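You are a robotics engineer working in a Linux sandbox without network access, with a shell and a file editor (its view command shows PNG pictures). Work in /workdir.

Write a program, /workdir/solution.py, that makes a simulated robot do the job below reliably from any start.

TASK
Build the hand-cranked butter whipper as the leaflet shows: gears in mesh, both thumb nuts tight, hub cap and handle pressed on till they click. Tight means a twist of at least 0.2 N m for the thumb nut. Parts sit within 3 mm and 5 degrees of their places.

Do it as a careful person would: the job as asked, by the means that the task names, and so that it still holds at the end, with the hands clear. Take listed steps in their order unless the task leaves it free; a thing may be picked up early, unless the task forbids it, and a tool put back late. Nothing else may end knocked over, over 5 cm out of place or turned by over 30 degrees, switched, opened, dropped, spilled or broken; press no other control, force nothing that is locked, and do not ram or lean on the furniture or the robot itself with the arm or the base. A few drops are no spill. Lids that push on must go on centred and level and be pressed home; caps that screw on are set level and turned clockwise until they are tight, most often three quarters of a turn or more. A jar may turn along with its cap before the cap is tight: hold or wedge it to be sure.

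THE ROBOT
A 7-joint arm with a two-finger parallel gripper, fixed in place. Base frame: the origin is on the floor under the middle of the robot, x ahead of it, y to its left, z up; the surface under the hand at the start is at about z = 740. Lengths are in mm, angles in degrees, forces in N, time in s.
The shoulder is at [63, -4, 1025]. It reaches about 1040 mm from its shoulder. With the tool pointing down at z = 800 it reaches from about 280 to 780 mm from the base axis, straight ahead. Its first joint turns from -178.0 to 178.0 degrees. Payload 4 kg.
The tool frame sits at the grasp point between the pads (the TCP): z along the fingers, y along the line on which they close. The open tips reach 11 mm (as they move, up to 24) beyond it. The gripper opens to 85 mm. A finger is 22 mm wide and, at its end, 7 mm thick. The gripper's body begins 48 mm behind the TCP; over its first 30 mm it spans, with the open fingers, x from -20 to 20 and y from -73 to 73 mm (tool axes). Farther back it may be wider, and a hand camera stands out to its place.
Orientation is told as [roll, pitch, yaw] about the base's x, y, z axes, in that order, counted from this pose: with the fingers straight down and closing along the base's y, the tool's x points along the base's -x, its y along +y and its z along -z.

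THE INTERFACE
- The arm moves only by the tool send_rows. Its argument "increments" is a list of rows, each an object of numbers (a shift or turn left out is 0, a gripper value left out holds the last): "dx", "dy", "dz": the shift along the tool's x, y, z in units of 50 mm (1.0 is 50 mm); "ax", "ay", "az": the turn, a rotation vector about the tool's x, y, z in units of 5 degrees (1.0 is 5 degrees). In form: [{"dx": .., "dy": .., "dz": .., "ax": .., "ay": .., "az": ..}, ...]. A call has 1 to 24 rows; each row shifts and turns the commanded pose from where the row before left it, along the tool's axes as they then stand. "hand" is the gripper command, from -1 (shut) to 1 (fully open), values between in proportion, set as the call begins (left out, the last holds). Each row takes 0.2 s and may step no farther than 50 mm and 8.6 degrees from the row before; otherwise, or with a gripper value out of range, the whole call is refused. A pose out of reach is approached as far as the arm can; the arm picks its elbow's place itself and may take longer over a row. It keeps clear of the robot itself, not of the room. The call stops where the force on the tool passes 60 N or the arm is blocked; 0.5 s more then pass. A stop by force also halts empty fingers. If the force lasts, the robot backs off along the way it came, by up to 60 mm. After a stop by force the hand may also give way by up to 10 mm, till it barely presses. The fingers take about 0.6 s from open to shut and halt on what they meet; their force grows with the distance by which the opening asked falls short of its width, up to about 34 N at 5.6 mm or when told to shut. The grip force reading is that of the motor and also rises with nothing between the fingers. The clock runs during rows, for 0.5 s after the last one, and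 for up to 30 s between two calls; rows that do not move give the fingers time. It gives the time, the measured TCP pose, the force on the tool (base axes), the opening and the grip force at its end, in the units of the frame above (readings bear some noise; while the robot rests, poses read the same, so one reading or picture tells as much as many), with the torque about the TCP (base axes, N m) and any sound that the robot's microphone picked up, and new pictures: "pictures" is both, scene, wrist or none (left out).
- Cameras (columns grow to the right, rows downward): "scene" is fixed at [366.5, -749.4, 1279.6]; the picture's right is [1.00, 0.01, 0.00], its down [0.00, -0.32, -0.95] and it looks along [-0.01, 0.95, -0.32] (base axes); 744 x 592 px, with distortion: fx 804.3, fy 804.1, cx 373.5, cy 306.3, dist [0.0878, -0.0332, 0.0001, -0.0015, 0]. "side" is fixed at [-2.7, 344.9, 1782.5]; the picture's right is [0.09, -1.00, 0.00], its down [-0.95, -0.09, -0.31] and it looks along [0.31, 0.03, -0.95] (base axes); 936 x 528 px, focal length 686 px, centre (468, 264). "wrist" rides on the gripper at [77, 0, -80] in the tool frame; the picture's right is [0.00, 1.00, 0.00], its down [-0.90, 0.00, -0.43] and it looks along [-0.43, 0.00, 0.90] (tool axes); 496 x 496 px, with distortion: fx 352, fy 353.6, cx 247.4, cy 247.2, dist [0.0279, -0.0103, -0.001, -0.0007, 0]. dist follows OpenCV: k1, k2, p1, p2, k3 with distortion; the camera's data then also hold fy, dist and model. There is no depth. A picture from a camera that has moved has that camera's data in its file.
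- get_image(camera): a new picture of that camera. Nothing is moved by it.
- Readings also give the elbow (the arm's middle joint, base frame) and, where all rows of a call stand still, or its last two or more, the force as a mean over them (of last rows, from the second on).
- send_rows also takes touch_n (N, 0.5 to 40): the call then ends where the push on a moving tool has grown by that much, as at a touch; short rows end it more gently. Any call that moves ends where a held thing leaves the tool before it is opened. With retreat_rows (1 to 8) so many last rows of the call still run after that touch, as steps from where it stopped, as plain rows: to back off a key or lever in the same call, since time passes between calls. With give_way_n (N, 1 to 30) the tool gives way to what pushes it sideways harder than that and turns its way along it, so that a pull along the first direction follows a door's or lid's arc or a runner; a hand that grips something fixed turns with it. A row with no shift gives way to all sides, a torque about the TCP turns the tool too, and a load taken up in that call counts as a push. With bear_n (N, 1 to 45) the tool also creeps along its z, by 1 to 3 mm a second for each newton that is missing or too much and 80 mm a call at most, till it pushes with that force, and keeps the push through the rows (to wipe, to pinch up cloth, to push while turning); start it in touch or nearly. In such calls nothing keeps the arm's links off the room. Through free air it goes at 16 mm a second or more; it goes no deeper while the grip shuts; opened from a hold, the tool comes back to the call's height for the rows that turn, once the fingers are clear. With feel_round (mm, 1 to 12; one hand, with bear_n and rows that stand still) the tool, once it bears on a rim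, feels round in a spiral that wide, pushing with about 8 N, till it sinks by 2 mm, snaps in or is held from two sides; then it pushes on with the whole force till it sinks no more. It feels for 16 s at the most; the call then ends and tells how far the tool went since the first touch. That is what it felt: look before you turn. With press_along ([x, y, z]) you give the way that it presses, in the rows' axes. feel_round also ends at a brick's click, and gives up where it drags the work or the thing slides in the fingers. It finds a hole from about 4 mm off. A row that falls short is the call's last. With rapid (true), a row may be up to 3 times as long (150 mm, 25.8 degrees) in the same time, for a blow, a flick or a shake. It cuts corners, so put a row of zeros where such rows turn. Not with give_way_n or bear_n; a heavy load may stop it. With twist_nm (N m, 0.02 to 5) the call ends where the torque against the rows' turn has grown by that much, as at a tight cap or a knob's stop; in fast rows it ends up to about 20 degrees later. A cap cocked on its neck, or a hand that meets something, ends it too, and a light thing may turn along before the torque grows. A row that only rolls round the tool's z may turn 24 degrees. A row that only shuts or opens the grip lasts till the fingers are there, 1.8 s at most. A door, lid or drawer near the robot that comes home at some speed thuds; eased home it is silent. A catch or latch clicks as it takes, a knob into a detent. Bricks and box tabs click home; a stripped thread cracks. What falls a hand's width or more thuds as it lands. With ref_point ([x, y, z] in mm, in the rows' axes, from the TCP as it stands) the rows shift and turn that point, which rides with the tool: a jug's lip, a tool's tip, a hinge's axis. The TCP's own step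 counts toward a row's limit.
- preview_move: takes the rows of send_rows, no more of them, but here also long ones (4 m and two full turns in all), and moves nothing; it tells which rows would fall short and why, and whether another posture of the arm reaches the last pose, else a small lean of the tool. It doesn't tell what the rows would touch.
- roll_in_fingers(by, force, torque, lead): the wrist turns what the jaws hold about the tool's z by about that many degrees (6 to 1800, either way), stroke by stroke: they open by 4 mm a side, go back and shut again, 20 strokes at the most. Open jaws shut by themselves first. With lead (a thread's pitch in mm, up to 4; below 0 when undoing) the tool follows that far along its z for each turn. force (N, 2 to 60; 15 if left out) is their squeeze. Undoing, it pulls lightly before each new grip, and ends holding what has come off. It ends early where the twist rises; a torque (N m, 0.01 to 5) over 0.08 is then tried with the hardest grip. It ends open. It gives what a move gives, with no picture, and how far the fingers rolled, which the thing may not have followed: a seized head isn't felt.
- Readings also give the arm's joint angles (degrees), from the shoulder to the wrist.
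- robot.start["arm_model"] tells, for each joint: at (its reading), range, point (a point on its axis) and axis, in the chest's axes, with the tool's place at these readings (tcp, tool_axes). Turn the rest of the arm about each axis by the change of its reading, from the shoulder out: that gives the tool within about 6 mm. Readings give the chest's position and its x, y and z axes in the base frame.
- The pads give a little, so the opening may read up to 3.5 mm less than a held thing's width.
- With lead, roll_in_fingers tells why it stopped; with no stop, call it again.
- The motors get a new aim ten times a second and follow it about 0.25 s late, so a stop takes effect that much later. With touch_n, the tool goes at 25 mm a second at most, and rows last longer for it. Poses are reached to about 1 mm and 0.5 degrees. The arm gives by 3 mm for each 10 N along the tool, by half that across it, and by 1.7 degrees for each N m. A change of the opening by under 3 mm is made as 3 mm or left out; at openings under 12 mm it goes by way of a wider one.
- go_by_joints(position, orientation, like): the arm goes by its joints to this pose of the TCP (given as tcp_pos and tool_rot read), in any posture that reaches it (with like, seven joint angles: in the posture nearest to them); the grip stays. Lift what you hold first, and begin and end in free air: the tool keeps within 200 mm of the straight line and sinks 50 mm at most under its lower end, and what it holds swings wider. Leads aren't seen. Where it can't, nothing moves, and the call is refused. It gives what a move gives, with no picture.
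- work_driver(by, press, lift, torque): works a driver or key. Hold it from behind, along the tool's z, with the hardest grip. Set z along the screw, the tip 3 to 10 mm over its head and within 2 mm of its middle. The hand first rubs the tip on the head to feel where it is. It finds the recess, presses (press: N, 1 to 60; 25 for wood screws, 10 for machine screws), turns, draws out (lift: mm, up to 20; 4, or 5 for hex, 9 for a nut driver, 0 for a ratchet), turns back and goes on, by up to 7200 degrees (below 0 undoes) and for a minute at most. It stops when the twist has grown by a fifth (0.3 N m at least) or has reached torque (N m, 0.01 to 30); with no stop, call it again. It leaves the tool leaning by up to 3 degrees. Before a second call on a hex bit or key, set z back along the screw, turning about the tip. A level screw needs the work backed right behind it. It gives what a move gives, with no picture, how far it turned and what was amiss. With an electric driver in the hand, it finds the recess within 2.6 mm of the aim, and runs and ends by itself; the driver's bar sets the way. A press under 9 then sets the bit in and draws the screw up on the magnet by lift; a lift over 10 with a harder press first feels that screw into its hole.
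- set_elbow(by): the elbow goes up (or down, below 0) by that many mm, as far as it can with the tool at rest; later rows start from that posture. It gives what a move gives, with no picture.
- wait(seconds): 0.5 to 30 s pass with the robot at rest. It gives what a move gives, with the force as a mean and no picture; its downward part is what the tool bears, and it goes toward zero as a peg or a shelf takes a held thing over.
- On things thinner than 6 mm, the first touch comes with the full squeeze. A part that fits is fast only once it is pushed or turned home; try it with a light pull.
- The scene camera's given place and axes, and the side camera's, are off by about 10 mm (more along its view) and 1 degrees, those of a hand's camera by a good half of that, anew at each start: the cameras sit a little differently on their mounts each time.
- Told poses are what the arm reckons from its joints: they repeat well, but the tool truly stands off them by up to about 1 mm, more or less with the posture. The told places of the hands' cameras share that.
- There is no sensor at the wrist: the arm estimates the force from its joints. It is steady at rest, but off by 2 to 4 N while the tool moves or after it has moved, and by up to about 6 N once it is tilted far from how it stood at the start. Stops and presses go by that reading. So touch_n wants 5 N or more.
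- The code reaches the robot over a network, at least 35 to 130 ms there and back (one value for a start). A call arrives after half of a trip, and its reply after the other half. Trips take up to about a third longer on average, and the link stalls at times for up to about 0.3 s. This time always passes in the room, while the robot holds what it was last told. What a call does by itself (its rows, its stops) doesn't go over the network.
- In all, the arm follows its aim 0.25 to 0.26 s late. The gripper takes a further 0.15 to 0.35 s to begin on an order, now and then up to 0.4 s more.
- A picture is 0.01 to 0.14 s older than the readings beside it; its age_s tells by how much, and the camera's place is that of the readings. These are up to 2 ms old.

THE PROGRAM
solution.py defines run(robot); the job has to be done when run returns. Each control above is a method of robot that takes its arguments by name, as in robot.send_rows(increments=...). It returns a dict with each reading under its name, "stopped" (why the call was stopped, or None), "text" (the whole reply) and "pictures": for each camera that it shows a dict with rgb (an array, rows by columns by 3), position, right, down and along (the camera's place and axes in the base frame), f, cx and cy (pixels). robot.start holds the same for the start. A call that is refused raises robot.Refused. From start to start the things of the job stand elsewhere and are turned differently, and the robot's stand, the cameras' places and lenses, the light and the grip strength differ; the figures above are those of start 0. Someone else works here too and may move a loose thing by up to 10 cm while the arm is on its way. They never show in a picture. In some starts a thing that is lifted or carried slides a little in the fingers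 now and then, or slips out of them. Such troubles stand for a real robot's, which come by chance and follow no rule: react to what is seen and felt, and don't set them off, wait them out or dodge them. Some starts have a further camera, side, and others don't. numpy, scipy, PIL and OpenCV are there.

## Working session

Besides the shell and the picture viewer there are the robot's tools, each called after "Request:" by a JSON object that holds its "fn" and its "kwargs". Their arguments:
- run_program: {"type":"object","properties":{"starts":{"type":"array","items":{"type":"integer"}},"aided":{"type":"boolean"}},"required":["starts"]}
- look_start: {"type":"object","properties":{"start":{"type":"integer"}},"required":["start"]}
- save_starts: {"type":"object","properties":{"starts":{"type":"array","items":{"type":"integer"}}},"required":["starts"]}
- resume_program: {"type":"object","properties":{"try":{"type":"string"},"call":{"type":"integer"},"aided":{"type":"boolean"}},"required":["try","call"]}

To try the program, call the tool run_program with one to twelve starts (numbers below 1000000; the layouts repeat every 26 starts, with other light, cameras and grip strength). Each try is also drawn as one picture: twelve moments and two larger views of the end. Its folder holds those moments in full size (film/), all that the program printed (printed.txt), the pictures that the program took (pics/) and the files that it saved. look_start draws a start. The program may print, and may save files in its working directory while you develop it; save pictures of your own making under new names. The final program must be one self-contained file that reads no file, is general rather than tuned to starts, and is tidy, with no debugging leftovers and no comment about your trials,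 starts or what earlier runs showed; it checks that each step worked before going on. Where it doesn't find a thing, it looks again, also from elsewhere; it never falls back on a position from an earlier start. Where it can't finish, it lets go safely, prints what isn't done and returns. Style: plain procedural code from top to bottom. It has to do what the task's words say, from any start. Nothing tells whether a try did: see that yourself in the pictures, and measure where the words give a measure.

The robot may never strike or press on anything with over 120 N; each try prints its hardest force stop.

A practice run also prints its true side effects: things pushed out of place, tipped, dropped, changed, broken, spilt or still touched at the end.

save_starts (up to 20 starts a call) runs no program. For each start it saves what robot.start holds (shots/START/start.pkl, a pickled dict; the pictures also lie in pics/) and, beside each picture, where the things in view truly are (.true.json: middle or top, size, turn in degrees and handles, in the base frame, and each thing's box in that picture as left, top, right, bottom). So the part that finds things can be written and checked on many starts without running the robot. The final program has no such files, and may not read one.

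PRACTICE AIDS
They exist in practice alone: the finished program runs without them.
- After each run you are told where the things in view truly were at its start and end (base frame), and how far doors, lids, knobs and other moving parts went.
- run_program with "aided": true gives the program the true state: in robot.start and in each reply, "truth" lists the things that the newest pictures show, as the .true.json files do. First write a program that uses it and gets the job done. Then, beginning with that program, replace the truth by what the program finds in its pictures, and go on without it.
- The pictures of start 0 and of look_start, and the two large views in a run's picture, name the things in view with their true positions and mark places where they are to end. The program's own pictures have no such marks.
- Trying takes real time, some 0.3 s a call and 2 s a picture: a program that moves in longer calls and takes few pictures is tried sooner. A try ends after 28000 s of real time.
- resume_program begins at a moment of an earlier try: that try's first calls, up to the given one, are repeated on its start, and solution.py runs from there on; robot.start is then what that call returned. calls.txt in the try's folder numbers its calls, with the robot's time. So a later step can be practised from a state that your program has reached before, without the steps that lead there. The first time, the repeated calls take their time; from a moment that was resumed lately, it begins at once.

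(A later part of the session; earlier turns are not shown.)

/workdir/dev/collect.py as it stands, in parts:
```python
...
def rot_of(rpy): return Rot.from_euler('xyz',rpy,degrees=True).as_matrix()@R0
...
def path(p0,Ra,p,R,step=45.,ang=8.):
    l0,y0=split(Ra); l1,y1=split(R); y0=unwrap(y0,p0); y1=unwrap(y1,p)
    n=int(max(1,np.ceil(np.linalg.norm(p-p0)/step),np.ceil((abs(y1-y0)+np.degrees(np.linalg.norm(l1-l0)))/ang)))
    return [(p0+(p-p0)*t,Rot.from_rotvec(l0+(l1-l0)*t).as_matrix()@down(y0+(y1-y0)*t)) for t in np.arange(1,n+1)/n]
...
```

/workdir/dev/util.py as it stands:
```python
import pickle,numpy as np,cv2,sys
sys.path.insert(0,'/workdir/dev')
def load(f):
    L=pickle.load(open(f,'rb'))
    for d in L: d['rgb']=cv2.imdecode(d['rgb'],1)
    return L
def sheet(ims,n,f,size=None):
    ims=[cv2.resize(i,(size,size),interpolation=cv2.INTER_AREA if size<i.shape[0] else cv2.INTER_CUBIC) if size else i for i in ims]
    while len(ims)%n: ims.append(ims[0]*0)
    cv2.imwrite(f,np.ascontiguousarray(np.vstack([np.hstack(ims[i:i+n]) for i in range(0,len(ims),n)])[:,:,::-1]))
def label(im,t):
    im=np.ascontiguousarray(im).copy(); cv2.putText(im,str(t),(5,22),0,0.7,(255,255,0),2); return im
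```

Request:
{"fn": "run_program", "kwargs": {"starts": [27,30,31,33,34,36,37,40,41], "aided": true}}

```text
start 27: the program ran to its end; ended at 44 s after 24 calls; force stops 0; side effects: none; picture: runs/010_start27/film.png
truly, at the start (base frame, mm): whipper base middle [291.0, 526.0, 807.0], turned -137.0 degrees; whipper bowl middle [87.0, 518.0, 775.0], turned 116.0 degrees; geared lid middle [59.0, 755.0, 772.0], turned 48.0 degrees; bridge bar middle [534.0, 327.0, 755.0], turned 44.0 degrees; wire beater middle [166.0, 683.0, 780.0], turned 135.0 degrees; brass pinion middle [215.0, 323.0, 745.0], turned 16.0 degrees; blue double gear middle [457.0, 220.0, 751.0], turned 61.0 degrees; red crank gear middle [422.0, 442.0, 767.0], turned 141.0 degrees; crank arm middle [169.0, 424.0, 753.0], turned 179.0 degrees; black spacer sleeve middle [222.0, 591.0, 753.0], turned 133.0 degrees; black spacer sleeve middle [611.0, 319.0, 753.0], turned -111.0 degrees; thumb nut middle [340.0, 331.0, 746.0], turned 7.0 degrees; thumb nut middle [312.0, 198.0, 746.0], turned 153.0 degrees; black hub cap middle [462.0, 330.0, 746.0], turned 43.0 degrees; wooden crank handle middle [266.0, 289.0, 753.0], turned -77.0 degrees
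truly, at the end (base frame, mm): whipper base middle [291.0, 526.0, 807.0], turned -137.0 degrees; whipper bowl middle [87.0, 518.0, 775.0], turned 116.0 degrees; geared lid middle [59.0, 755.0, 772.0], turned 48.0 degrees; bridge bar middle [534.0, 327.0, 755.0], turned 44.0 degrees; wire beater middle [166.0, 683.0, 780.0], turned 135.0 degrees; brass pinion middle [215.0, 323.0, 745.0], turned 16.0 degrees; blue double gear middle [457.0, 220.0, 751.0], turned 61.0 degrees; red crank gear middle [422.0, 442.0, 767.0], turned 141.0 degrees; crank arm middle [169.0, 424.0, 753.0], turned 179.0 degrees; black spacer sleeve middle [222.0, 591.0, 753.0], turned 133.0 degrees; black spacer sleeve middle [611.0, 319.0, 753.0], turned -111.0 degrees; thumb nut middle [340.0, 331.0, 746.0], turned 7.0 degrees; thumb nut middle [312.0, 198.0, 746.0], turned 153.0 degrees; black hub cap middle [462.0, 330.0, 746.0], turned 43.0 degrees; wooden crank handle middle [266.0, 289.0, 753.0], turned -77.0 degrees; whipper leaflet middle [435.0, 728.0, 873.0], turned -44.0 degrees
SHORT [-104.  562. 1085.] [51.7, 399.2, 1089.3] stopped in row 4: the arm was blocked (arm near the robot's body); the commanded pose is now the measured one [70.8, 10.4, -23.6, 88.1, 3.4, 78.3, 73.0]
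[70.7, 10.4, -23.6, 88.1, 3.3, 78.3, 73.2]

start 30: the program ran to its end; ended at 42 s after 24 calls; force stops 0; side effects: none; picture: runs/010_start30/film.png
truly, at the start (base frame, mm): whipper base middle [336.0, 609.0, 807.0], turned 118.0 degrees; whipper bowl middle [131.0, 633.0, 775.0], turned -45.0 degrees; geared lid middle [40.0, 749.0, 760.0], turned 16.0 degrees; bridge bar middle [594.0, 396.0, 755.0], turned 45.0 degrees; wire beater middle [284.0, 804.0, 780.0], turned -60.0 degrees; brass pinion middle [354.0, 297.0, 745.0], turned 39.0 degrees; blue double gear middle [308.0, 456.0, 751.0], turned -132.0 degrees; red crank gear middle [586.0, 517.0, 767.0], turned 29.0 degrees; crank arm middle [190.0, 706.0, 753.0], turned 5.0 degrees; black spacer sleeve middle [178.0, 563.0, 753.0], turned 32.0 degrees; black spacer sleeve middle [523.0, 609.0, 753.0], turned 4.0 degrees; thumb nut middle [482.0, 501.0, 746.0], turned 33.0 degrees; thumb nut middle [482.0, 152.0, 746.0], turned -70.0 degrees; black hub cap middle [404.0, 340.0, 746.0], turned -156.0 degrees; wooden crank handle middle [524.0, 461.0, 753.0], turned -153.0 degrees; lid rest middle [138.0, 810.0, 746.0], turned -45.0 degrees
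truly, at the end (base frame, mm): whipper base middle [336.0, 609.0, 807.0], turned 118.0 degrees; whipper bowl middle [131.0, 633.0, 775.0], turned -45.0 degrees; geared lid middle [40.0, 749.0, 760.0], turned 16.0 degrees; bridge bar middle [594.0, 396.0, 755.0], turned 45.0 degrees; wire beater middle [284.0, 804.0, 780.0], turned -60.0 degrees; brass pinion middle [354.0, 297.0, 745.0], turned 39.0 degrees; blue double gear middle [308.0, 456.0, 751.0], turned -132.0 degrees; red crank gear middle [586.0, 517.0, 767.0], turned 29.0 degrees; crank arm middle [190.0, 706.0, 753.0], turned 5.0 degrees; black spacer sleeve middle [178.0, 563.0, 753.0], turned 32.0 degrees; black spacer sleeve middle [523.0, 609.0, 753.0], turned 4.0 degrees; thumb nut middle [482.0, 501.0, 746.0], turned 33.0 degrees; thumb nut middle [482.0, 152.0, 746.0], turned -70.0 degrees; black hub cap middle [404.0, 340.0, 746.0], turned -156.0 degrees; wooden crank handle middle [524.0, 461.0, 753.0], turned -153.0 degrees; whipper leaflet middle [532.0, 779.0, 873.0], turned -45.0 degrees
[88.6, 22.0, -25.3, 79.5, 13.3, 55.6, -9.6]

start 31: the program ran to its end; ended at 44 s after 24 calls; force stops 0; side effects: none; picture: runs/010_start31/film.png
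truly, at the start (base frame, mm): whipper base middle [368.0, 584.0, 807.0], turned -48.0 degrees; whipper bowl middle [121.0, 626.0, 775.0], turned -47.0 degrees; geared lid middle [140.0, 837.0, 772.0], turned 39.0 degrees; bridge bar middle [579.0, 331.0, 755.0], turned 62.0 degrees; wire beater middle [210.0, 577.0, 780.0], turned 137.0 degrees; brass pinion middle [471.0, 413.0, 745.0], turned 158.0 degrees; blue double gear middle [148.0, 472.0, 751.0], turned -6.0 degrees; red crank gear middle [330.0, 459.0, 767.0], turned -43.0 degrees; crank arm middle [228.0, 748.0, 753.0], turned 86.0 degrees; black spacer sleeve middle [193.0, 379.0, 753.0], turned -52.0 degrees; black spacer sleeve middle [425.0, 386.0, 753.0], turned -23.0 degrees; thumb nut middle [249.0, 413.0, 746.0], turned -125.0 degrees; thumb nut middle [477.0, 329.0, 746.0], turned 108.0 degrees; black hub cap middle [258.0, 339.0, 746.0], turned 142.0 degrees; wooden crank handle middle [405.0, 273.0, 753.0], turned 27.0 degrees
truly, at the end (base frame, mm): whipper base middle [368.0, 584.0, 807.0], turned -48.0 degrees; whipper bowl middle [121.0, 626.0, 775.0], turned -47.0 degrees; geared lid middle [140.0, 837.0, 772.0], turned 39.0 degrees; bridge bar middle [579.0, 331.0, 755.0], turned 62.0 degrees; wire beater middle [210.0, 577.0, 780.0], turned 137.0 degrees; brass pinion middle [471.0, 413.0, 745.0], turned 158.0 degrees; blue double gear middle [148.0, 472.0, 751.0], turned -6.0 degrees; red crank gear middle [330.0, 459.0, 767.0], turned -43.0 degrees; crank arm middle [228.0, 748.0, 753.0], turned 86.0 degrees; black spacer sleeve middle [193.0, 379.0, 753.0], turned -52.0 degrees; black spacer sleeve middle [425.0, 386.0, 753.0], turned -23.0 degrees; thumb nut middle [249.0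, 413.0, 746.0], turned -125.0 degrees; thumb nut middle [477.0, 329.0, 746.0], turned 108.0 degrees; black hub cap middle [258.0, 339.0, 746.0], turned 142.0 degrees; wooden crank handle middle [405.0, 273.0, 753.0], turned 27.0 degrees; whipper leaflet middle [552.0, 699.0, 873.0], turned -45.0 degrees
[90.6, 21.2, -17.1, 79.4, 8.9, 55.5, -6.4]

start 33: the program ran to its end; ended at 42 s after 24 calls; force stops 0; side effects: none; picture: runs/010_start33/film.png
truly, at the start (base frame, mm): whipper base middle [277.0, 501.0, 807.0], turned -97.0 degrees; whipper bowl middle [118.0, 594.0, 775.0], turned 121.0 degrees; geared lid middle [47.0, 752.0, 772.0], turned 45.0 degrees; bridge bar middle [586.0, 383.0, 755.0], turned 47.0 degrees; wire beater middle [217.0, 717.0, 780.0], turned 178.0 degrees; brass pinion middle [311.0, 660.0, 745.0], turned 122.0 degrees; blue double gear middle [410.0, 406.0, 751.0], turned -111.0 degrees; red crank gear middle [332.0, 336.0, 767.0], turned -100.0 degrees; crank arm middle [10.0, 521.0, 753.0], turned -76.0 degrees; black spacer sleeve middle [353.0, 244.0, 753.0], turned -43.0 degrees; black spacer sleeve middle [353.0, 636.0, 753.0], turned 117.0 degrees; thumb nut middle [671.0, 355.0, 746.0], turned 86.0 degrees; thumb nut middle [448.0, 182.0, 746.0], turned -30.0 degrees; black hub cap middle [444.0, 287.0, 746.0], turned 13.0 degrees; wooden crank handle middle [472.0, 478.0, 753.0], turned 19.0 degrees; lid rest middle [35.0, 721.0, 746.0], turned -70.0 degrees
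truly, at the end (base frame, mm): whipper base middle [277.0, 501.0, 807.0], turned -97.0 degrees; whipper bowl middle [118.0, 594.0, 775.0], turned 121.0 degrees; geared lid middle [47.0, 752.0, 772.0], turned 45.0 degrees; bridge bar middle [586.0, 383.0, 755.0], turned 47.0 degrees; wire beater middle [217.0, 717.0, 780.0], turned 178.0 degrees; brass pinion middle [311.0, 660.0, 745.0], turned 122.0 degrees; blue double gear middle [410.0, 406.0, 751.0], turned -111.0 degrees; red crank gear middle [332.0, 336.0, 767.0], turned -100.0 degrees; crank arm middle [10.0, 521.0, 753.0], turned -76.0 degrees; black spacer sleeve middle [353.0, 244.0, 753.0], turned -43.0 degrees; black spacer sleeve middle [353.0, 636.0, 753.0], turned 117.0 degrees; thumb nut middle [671.0, 355.0, 746.0], turned 86.0 degrees; thumb nut middle [448.0, 182.0, 746.0], turned -30.0 degrees; black hub cap middle [444.0, 287.0, 746.0], turned 13.0 degrees; wooden crank handle middle [472.0, 478.0, 753.0], turned 19.0 degrees; whipper leaflet middle [459.0, 723.0, 873.0], turned -45.0 degrees
[89.0, 22.3, -26.4, 79.4, 14.3, 55.8, -10.4]

start 34: the program ran to its end; ended at 40 s after 24 calls; force stops 0; side effects: none; picture: runs/010_start34/film.png
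truly, at the start (base frame, mm): whipper base middle [316.0, 561.0, 807.0], turned -52.0 degrees; whipper bowl middle [104.0, 550.0, 775.0], turned 101.0 degrees; geared lid middle [-2.0, 702.0, 760.0], turned 44.0 degrees; bridge bar middle [559.0, 361.0, 755.0], turned 45.0 degrees; wire beater middle [215.0, 717.0, 780.0], turned 173.0 degrees; brass pinion middle [557.0, 243.0, 745.0], turned 37.0 degrees; blue double gear middle [463.0, 578.0, 751.0], turned -32.0 degrees; red crank gear middle [518.0, 480.0, 767.0], turned 70.0 degrees; crank arm middle [177.0, 454.0, 753.0], turned -50.0 degrees; black spacer sleeve middle [444.0, 451.0, 753.0], turned -163.0 degrees; black spacer sleeve middle [249.0, 468.0, 753.0], turned 91.0 degrees; thumb nut middle [410.0, 417.0, 746.0], turned 168.0 degrees; thumb nut middle [253.0, 402.0, 746.0], turned -56.0 degrees; black hub cap middle [470.0, 190.0, 746.0], turned -26.0 degrees; wooden crank handle middle [373.0, 303.0, 753.0], turned 87.0 degrees; lid rest middle [103.0, 774.0, 746.0], turned -45.0 degrees
truly, at the end (base frame, mm): whipper base middle [316.0, 561.0, 807.0], turned -52.0 degrees; whipper bowl middle [104.0, 550.0, 775.0], turned 101.0 degrees; geared lid middle [-2.0, 702.0, 760.0], turned 44.0 degrees; bridge bar middle [559.0, 361.0, 755.0], turned 45.0 degrees; wire beater middle [215.0, 717.0, 780.0], turned 173.0 degrees; brass pinion middle [557.0, 243.0, 745.0], turned 37.0 degrees; blue double gear middle [463.0, 578.0, 751.0], turned -32.0 degrees; red crank gear middle [518.0, 480.0, 767.0], turned 70.0 degrees; crank arm middle [177.0, 454.0, 753.0], turned -50.0 degrees; black spacer sleeve middle [444.0, 451.0, 753.0], turned -163.0 degrees; black spacer sleeve middle [249.0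, 468.0, 753.0], turned 91.0 degrees; thumb nut middle [410.0, 417.0, 746.0], turned 168.0 degrees; thumb nut middle [253.0, 402.0, 746.0], turned -56.0 degrees; black hub cap middle [470.0, 190.0, 746.0], turned -26.0 degrees; wooden crank handle middle [373.0, 303.0, 753.0], turned 87.0 degrees; whipper leaflet middle [496.0, 744.0, 873.0], turned -45.0 degrees
SHORT [ -96.  564. 1085.] [-41.1, 457.5, 1090.7] stopped in row 1: the arm was blocked (arm near the robot's body); the commanded pose is now the measured one [93.9, 22.3, -13.4, 71.1, 5.0, 87.1, 73.5]
[93.9, 22.3, -13.4, 71.1, 5.0, 87.1, 73.5]

start 36: the program ran to its end; ended at 40 s after 24 calls; force stops 0; side effects: none; picture: runs/010_start36/film.png
truly, at the start (base frame, mm): whipper base middle [276.0, 556.0, 807.0], turned 129.0 degrees; whipper bowl middle [76.0, 611.0, 775.0], turned 41.0 degrees; geared lid middle [-35.0, 770.0, 770.0], turned -170.0 degrees; bridge bar middle [354.0, 407.0, 755.0], turned 33.0 degrees; wire beater middle [392.0, 623.0, 780.0], turned 150.0 degrees; brass pinion middle [447.0, 312.0, 745.0], turned 45.0 degrees; blue double gear middle [195.0, 690.0, 751.0], turned -47.0 degrees; red crank gear middle [518.0, 455.0, 767.0], turned -87.0 degrees; crank arm middle [162.0, 480.0, 753.0], turned -80.0 degrees; black spacer sleeve middle [225.0, 416.0, 753.0], turned -52.0 degrees; black spacer sleeve middle [294.0, 680.0, 753.0], turned 134.0 degrees; thumb nut middle [476.0, 377.0, 746.0], turned 31.0 degrees; thumb nut middle [439.0, 232.0, 746.0], turned 126.0 degrees; black hub cap middle [384.0, 281.0, 746.0], turned -17.0 degrees; wooden crank handle middle [538.0, 336.0, 753.0], turned 10.0 degrees; lid rest middle [25.0, 763.0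, 746.0], turned -64.0 degrees
truly, at the end (base frame, mm): whipper base middle [276.0, 556.0, 807.0], turned 129.0 degrees; whipper bowl middle [76.0, 611.0, 775.0], turned 41.0 degrees; geared lid middle [-35.0, 770.0, 770.0], turned -170.0 degrees; bridge bar middle [354.0, 407.0, 755.0], turned 33.0 degrees; wire beater middle [392.0, 623.0, 780.0], turned 150.0 degrees; brass pinion middle [447.0, 312.0, 745.0], turned 45.0 degrees; blue double gear middle [195.0, 690.0, 751.0], turned -47.0 degrees; red crank gear middle [518.0, 455.0, 767.0], turned -87.0 degrees; crank arm middle [162.0, 480.0, 753.0], turned -80.0 degrees; black spacer sleeve middle [225.0, 416.0, 753.0], turned -52.0 degrees; black spacer sleeve middle [294.0, 680.0, 753.0], turned 134.0 degrees; thumb nut middle [476.0, 377.0, 746.0], turned 31.0 degrees; thumb nut middle [439.0, 232.0, 746.0], turned 126.0 degrees; black hub cap middle [384.0, 281.0, 746.0], turned -17.0 degrees; wooden crank handle middle [538.0, 336.0, 753.0], turned 10.0 degrees; bar rest middle [354.0, 407.0, 746.0], turned -57.0 degrees
SHORT [-128.  554. 1085.] [-13.1, 465.8, 1089.1] stopped in row 3: the arm was blocked (arm near the robot's body); the commanded pose is now the measured one [93.8, 21.2, -7.2, 72.5, 2.2, 85.1, 74.7]
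[93.8, 21.2, -7.2, 72.4, 2.2, 85.1, 74.7]

start 37: the program ran to its end; ended at 42 s after 24 calls; force stops 0; side effects: none; picture: runs/010_start37/film.png
truly, at the start (base frame, mm): whipper base middle [334.0, 494.0, 807.0], turned -44.0 degrees; whipper bowl middle [54.0, 541.0, 775.0], turned -94.0 degrees; geared lid middle [153.0, 776.0, 772.0], turned 60.0 degrees; bridge bar middle [630.0, 446.0, 755.0], turned 36.0 degrees; wire beater middle [268.0, 646.0, 780.0], turned -68.0 degrees; brass pinion middle [439.0, 248.0, 745.0], turned 75.0 degrees; blue double gear middle [464.0, 537.0, 751.0], turned -59.0 degrees; red crank gear middle [482.0, 373.0, 767.0], turned 99.0 degrees; crank arm middle [179.0, 606.0, 753.0], turned -23.0 degrees; black spacer sleeve middle [258.0, 391.0, 753.0], turned -47.0 degrees; black spacer sleeve middle [270.0, 321.0, 753.0], turned 21.0 degrees; thumb nut middle [307.0, 385.0, 746.0], turned 47.0 degrees; thumb nut middle [574.0, 304.0, 746.0], turned 112.0 degrees; black hub cap middle [399.0, 296.0, 746.0], turned 122.0 degrees; wooden crank handle middle [703.0, 342.0, 753.0], turned 9.0 degrees
truly, at the end (base frame, mm): whipper base middle [334.0, 494.0, 807.0], turned -44.0 degrees; whipper bowl middle [54.0, 541.0, 775.0], turned -94.0 degrees; geared lid middle [153.0, 776.0, 772.0], turned 60.0 degrees; bridge bar middle [630.0, 446.0, 755.0], turned 36.0 degrees; wire beater middle [268.0, 646.0, 780.0], turned -68.0 degrees; brass pinion middle [439.0, 248.0, 745.0], turned 75.0 degrees; blue double gear middle [464.0, 537.0, 751.0], turned -59.0 degrees; red crank gear middle [482.0, 373.0, 767.0], turned 99.0 degrees; crank arm middle [179.0, 606.0, 753.0], turned -23.0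 degrees; black spacer sleeve middle [258.0, 391.0, 753.0], turned -47.0 degrees; black spacer sleeve middle [270.0, 321.0, 753.0], turned 21.0 degrees; thumb nut middle [307.0, 385.0, 746.0], turned 47.0 degrees; thumb nut middle [574.0, 304.0, 746.0], turned 112.0 degrees; black hub cap middle [399.0, 296.0, 746.0], turned 122.0 degrees; wooden crank handle middle [703.0, 342.0, 753.0], turned 9.0 degrees; whipper leaflet middle [508.0, 711.0, 873.0], turned -45.0 degrees
[91.1, 20.9, -14.5, 79.7, 7.7, 55.1, -5.6]

start 40: the program ran to its end; ended at 44 s after 25 calls; force stops 0; side effects: none; picture: runs/010_start40/film.png
truly, at the start (base frame, mm): whipper base middle [443.0, 553.0, 807.0], turned 74.0 degrees; whipper bowl middle [269.0, 644.0, 775.0], turned 44.0 degrees; geared lid middle [127.0, 704.0, 772.0], turned 52.0 degrees; bridge bar middle [639.0, 366.0, 755.0], turned 49.0 degrees; wire beater middle [323.0, 749.0, 780.0], turned -49.0 degrees; brass pinion middle [489.0, 185.0, 745.0], turned 101.0 degrees; blue double gear middle [480.0, 310.0, 751.0], turned -13.0 degrees; red crank gear middle [396.0, 277.0, 767.0], turned -132.0 degrees; crank arm middle [258.0, 455.0, 753.0], turned -6.0 degrees; black spacer sleeve middle [378.0, 429.0, 753.0], turned 174.0 degrees; black spacer sleeve middle [482.0, 403.0, 753.0], turned -59.0 degrees; thumb nut middle [616.0, 265.0, 746.0], turned -47.0 degrees; thumb nut middle [545.0, 269.0, 746.0], turned 8.0 degrees; black hub cap middle [620.0, 476.0, 746.0], turned -134.0 degrees; wooden crank handle middle [567.0, 209.0, 753.0], turned 42.0 degrees; copper onion dome middle [612.0, 152.0, 780.0], turned -45.0 degrees
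truly, at the end (base frame, mm): whipper base middle [443.0, 553.0, 807.0], turned 74.0 degrees; whipper bowl middle [269.0, 644.0, 775.0], turned 44.0 degrees; geared lid middle [127.0, 704.0, 772.0], turned 52.0 degrees; bridge bar middle [639.0, 366.0, 755.0], turned 49.0 degrees; wire beater middle [323.0, 749.0, 780.0], turned -49.0 degrees; brass pinion middle [489.0, 185.0, 745.0], turned 101.0 degrees; blue double gear middle [480.0, 310.0, 751.0], turned -13.0 degrees; red crank gear middle [396.0, 277.0, 767.0], turned -132.0 degrees; crank arm middle [258.0, 455.0, 753.0], turned -6.0 degrees; black spacer sleeve middle [378.0, 429.0, 753.0], turned 174.0 degrees; black spacer sleeve middle [482.0, 403.0, 753.0], turned -59.0 degrees; thumb nut middle [616.0, 265.0, 746.0], turned -47.0 degrees; thumb nut middle [545.0, 269.0, 746.0], turned 8.0 degrees; black hub cap middle [620.0, 476.0, 746.0], turned -134.0 degrees; wooden crank handle middle [567.0, 209.0, 753.0], turned 42.0 degrees; whipper leaflet middle [574.0, 738.0, 873.0], turned -43.0 degrees
[-17.4, 21.4, -18.7, 79.2, 10.0, 55.8, -7.1]

start 41: the program ran to its end; ended at 43 s after 24 calls; force stops 0; side effects: none; picture: runs/010_start41/film.png
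truly, at the start (base frame, mm): whipper base middle [352.0, 485.0, 807.0], turned 49.0 degrees; whipper bowl middle [127.0, 528.0, 775.0], turned -52.0 degrees; geared lid middle [-18.0, 605.0, 767.0], turned -114.0 degrees; bridge bar middle [515.0, 315.0, 755.0], turned 22.0 degrees; wire beater middle [224.0, 672.0, 780.0], turned -20.0 degrees; brass pinion middle [284.0, 606.0, 745.0], turned 36.0 degrees; blue double gear middle [358.0, 277.0, 751.0], turned 48.0 degrees; red crank gear middle [428.0, 383.0, 767.0], turned -125.0 degrees; crank arm middle [167.0, 401.0, 753.0], turned 144.0 degrees; black spacer sleeve middle [604.0, 449.0, 753.0], turned 68.0 degrees; black spacer sleeve middle [330.0, 227.0, 753.0], turned 35.0 degrees; thumb nut middle [541.0, 461.0, 746.0], turned -92.0 degrees; thumb nut middle [459.0, 196.0, 746.0], turned 7.0 degrees; black hub cap middle [464.0, 107.0, 746.0], turned -36.0 degrees; wooden crank handle middle [652.0, 255.0, 753.0], turned 98.0 degrees; lid rest middle [62.0, 647.0, 746.0], turned -43.0 degrees
truly, at the end (base frame, mm): whipper base middle [352.0, 485.0, 807.0], turned 49.0 degrees; whipper bowl middle [127.0, 528.0, 775.0], turned -52.0 degrees; geared lid middle [-18.0, 605.0, 767.0], turned -114.0 degrees; bridge bar middle [515.0, 315.0, 755.0], turned 22.0 degrees; wire beater middle [224.0, 672.0, 780.0], turned -20.0 degrees; brass pinion middle [284.0, 606.0, 745.0], turned 36.0 degrees; blue double gear middle [358.0, 277.0, 751.0], turned 48.0 degrees; red crank gear middle [428.0, 383.0, 767.0], turned -125.0 degrees; crank arm middle [167.0, 401.0, 753.0], turned 144.0 degrees; black spacer sleeve middle [604.0, 449.0, 753.0], turned 68.0 degrees; black spacer sleeve middle [330.0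, 227.0, 753.0], turned 35.0 degrees; thumb nut middle [541.0, 461.0, 746.0], turned -92.0 degrees; thumb nut middle [459.0, 196.0, 746.0], turned 7.0 degrees; black hub cap middle [464.0, 107.0, 746.0], turned -36.0 degrees; wooden crank handle middle [652.0, 255.0, 753.0], turned 98.0 degrees; whipper leaflet middle [450.0, 716.0, 873.0], turned -44.0 degrees
[92.5, 20.5, -9.2, 79.6, 4.6, 55.2, -3.1]
```

```bash
cd /workdir
ls runs/010_start27/film; python3 -c "
import sys; sys.path.insert(0,'dev')
from util import *
import glob
fs=sorted(glob.glob('runs/010_start27/film/*'))
ims=[pickle.load(open('shots/%d/start.pkl'%s,'rb'))['pictures']['side']['rgb'] for s in (4,6,8,17)]
ims=[cv2.resize(i,(702,396),interpolation=cv2.INTER_AREA) for i in ims]
sheet(ims,2,'tmp/a.jpg')
"
```

```text
00_0s.png
01_8s.png
02_8s.png
03_13s.png
04_20s.png
05_20s.png
06_27s.png
07_27s.png
08_34s.png
09_43s.png
10_43s.png
11_44s.png
```

View /workdir/tmp/a.jpg

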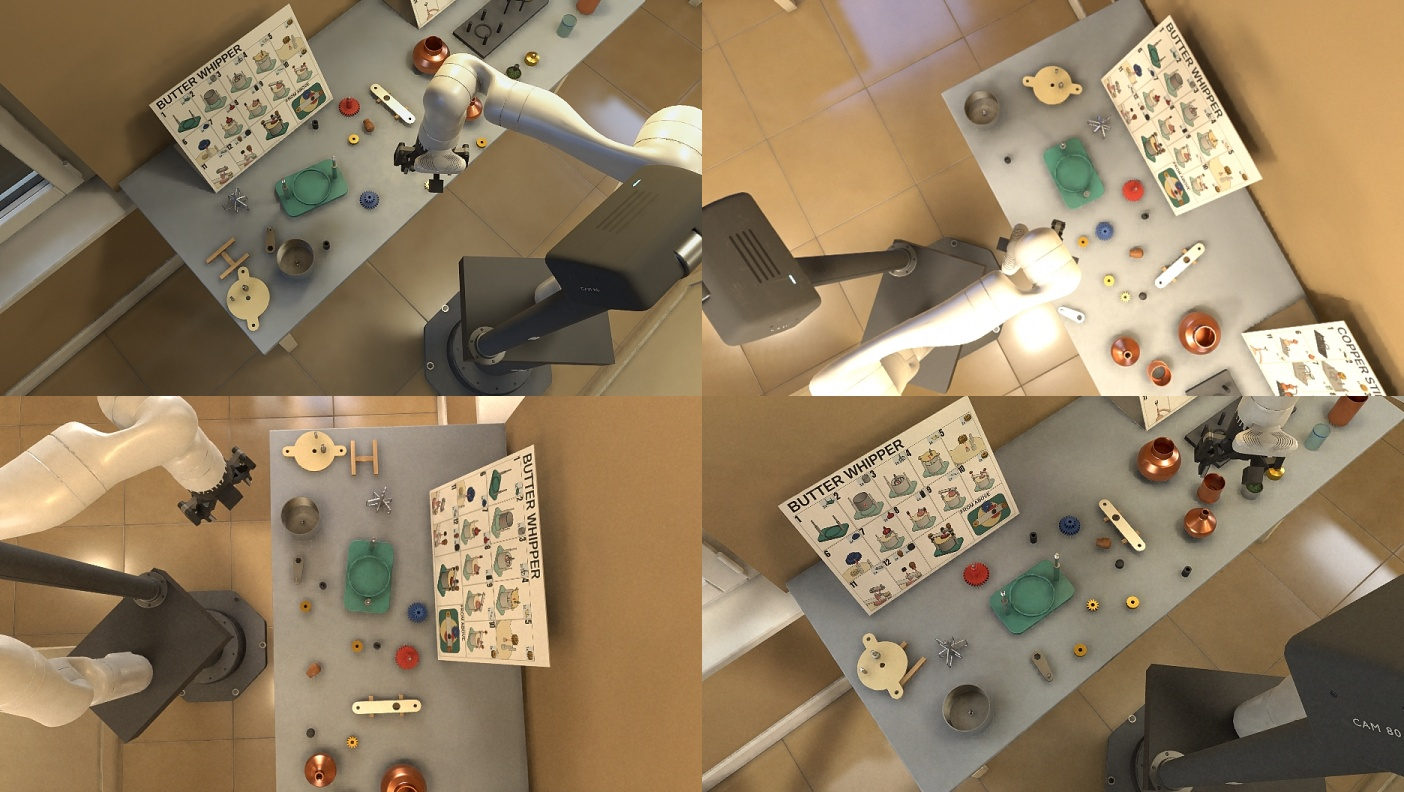

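```bash
cd /workdir
python3 - <<'E'
import sys; sys.path.insert(0,'dev')
from util import *; from base0 import *
import glob
for f in sorted(glob.glob('runs/*/data.pkl'))[:6]:
    L=pickle.load(open(f,'rb'))['shots']
    m=np.array([rot_of(d['tool_rot']).T@(d['position']-d['tcp_pos']) for d in L])
    r=np.array([Rot.from_matrix(CAMR.T@rot_of(d['tool_rot']).T@np.column_stack([d['right'],d['down'],d['along']])).as_rotvec(degrees=True) for d in L])
    print(f[5:16],m.mean(0).round(2),m.std(0).round(2),r.mean(0).round(3),r.std(0).round(3))
ims=[]
for f in sorted(glob.glob('runs/*/data.pkl'))[:3]:
    L=pickle.load(open(f,'rb'))['shots']
    ims+=[cv2.imdecode(L[i]['rgb'],1) for i in (1,3,6,8,10)]
sheet(ims,5,'tmp/a.jpg',390)
E
```

```text
008_start35 [ 76.86  -0.18 -80.11] [0.3  0.35 0.17] [0.022 0.038 0.015] [0.06  0.052 0.035]
008_start38 [ 7.719e+01  1.000e-02 -8.004e+01] [0.36 0.25 0.14] [-0.013  0.023  0.101] [0.041 0.043 0.031]
008_start50 [ 77.03   0.38 -80.32] [0.38 0.32 0.21] [ 0.004 -0.023  0.046] [0.037 0.039 0.036]
009_start26 [ 7.684e+01 -5.000e-02 -8.023e+01] [0.29 0.32 0.2 ] [ 0.027 -0.026 -0.029] [0.032 0.041 0.045]
009_start28 [ 77.08   0.32 -80.37] [0.33 0.38 0.2 ] [-0.017  0.063 -0.11 ] [0.069 0.057 0.028]
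009_start29 [ 77.69  -0.18 -79.91] [0.27 0.35 0.23] [ 0.023  0.078 -0.04 ] [0.069 0.065 0.043]
```

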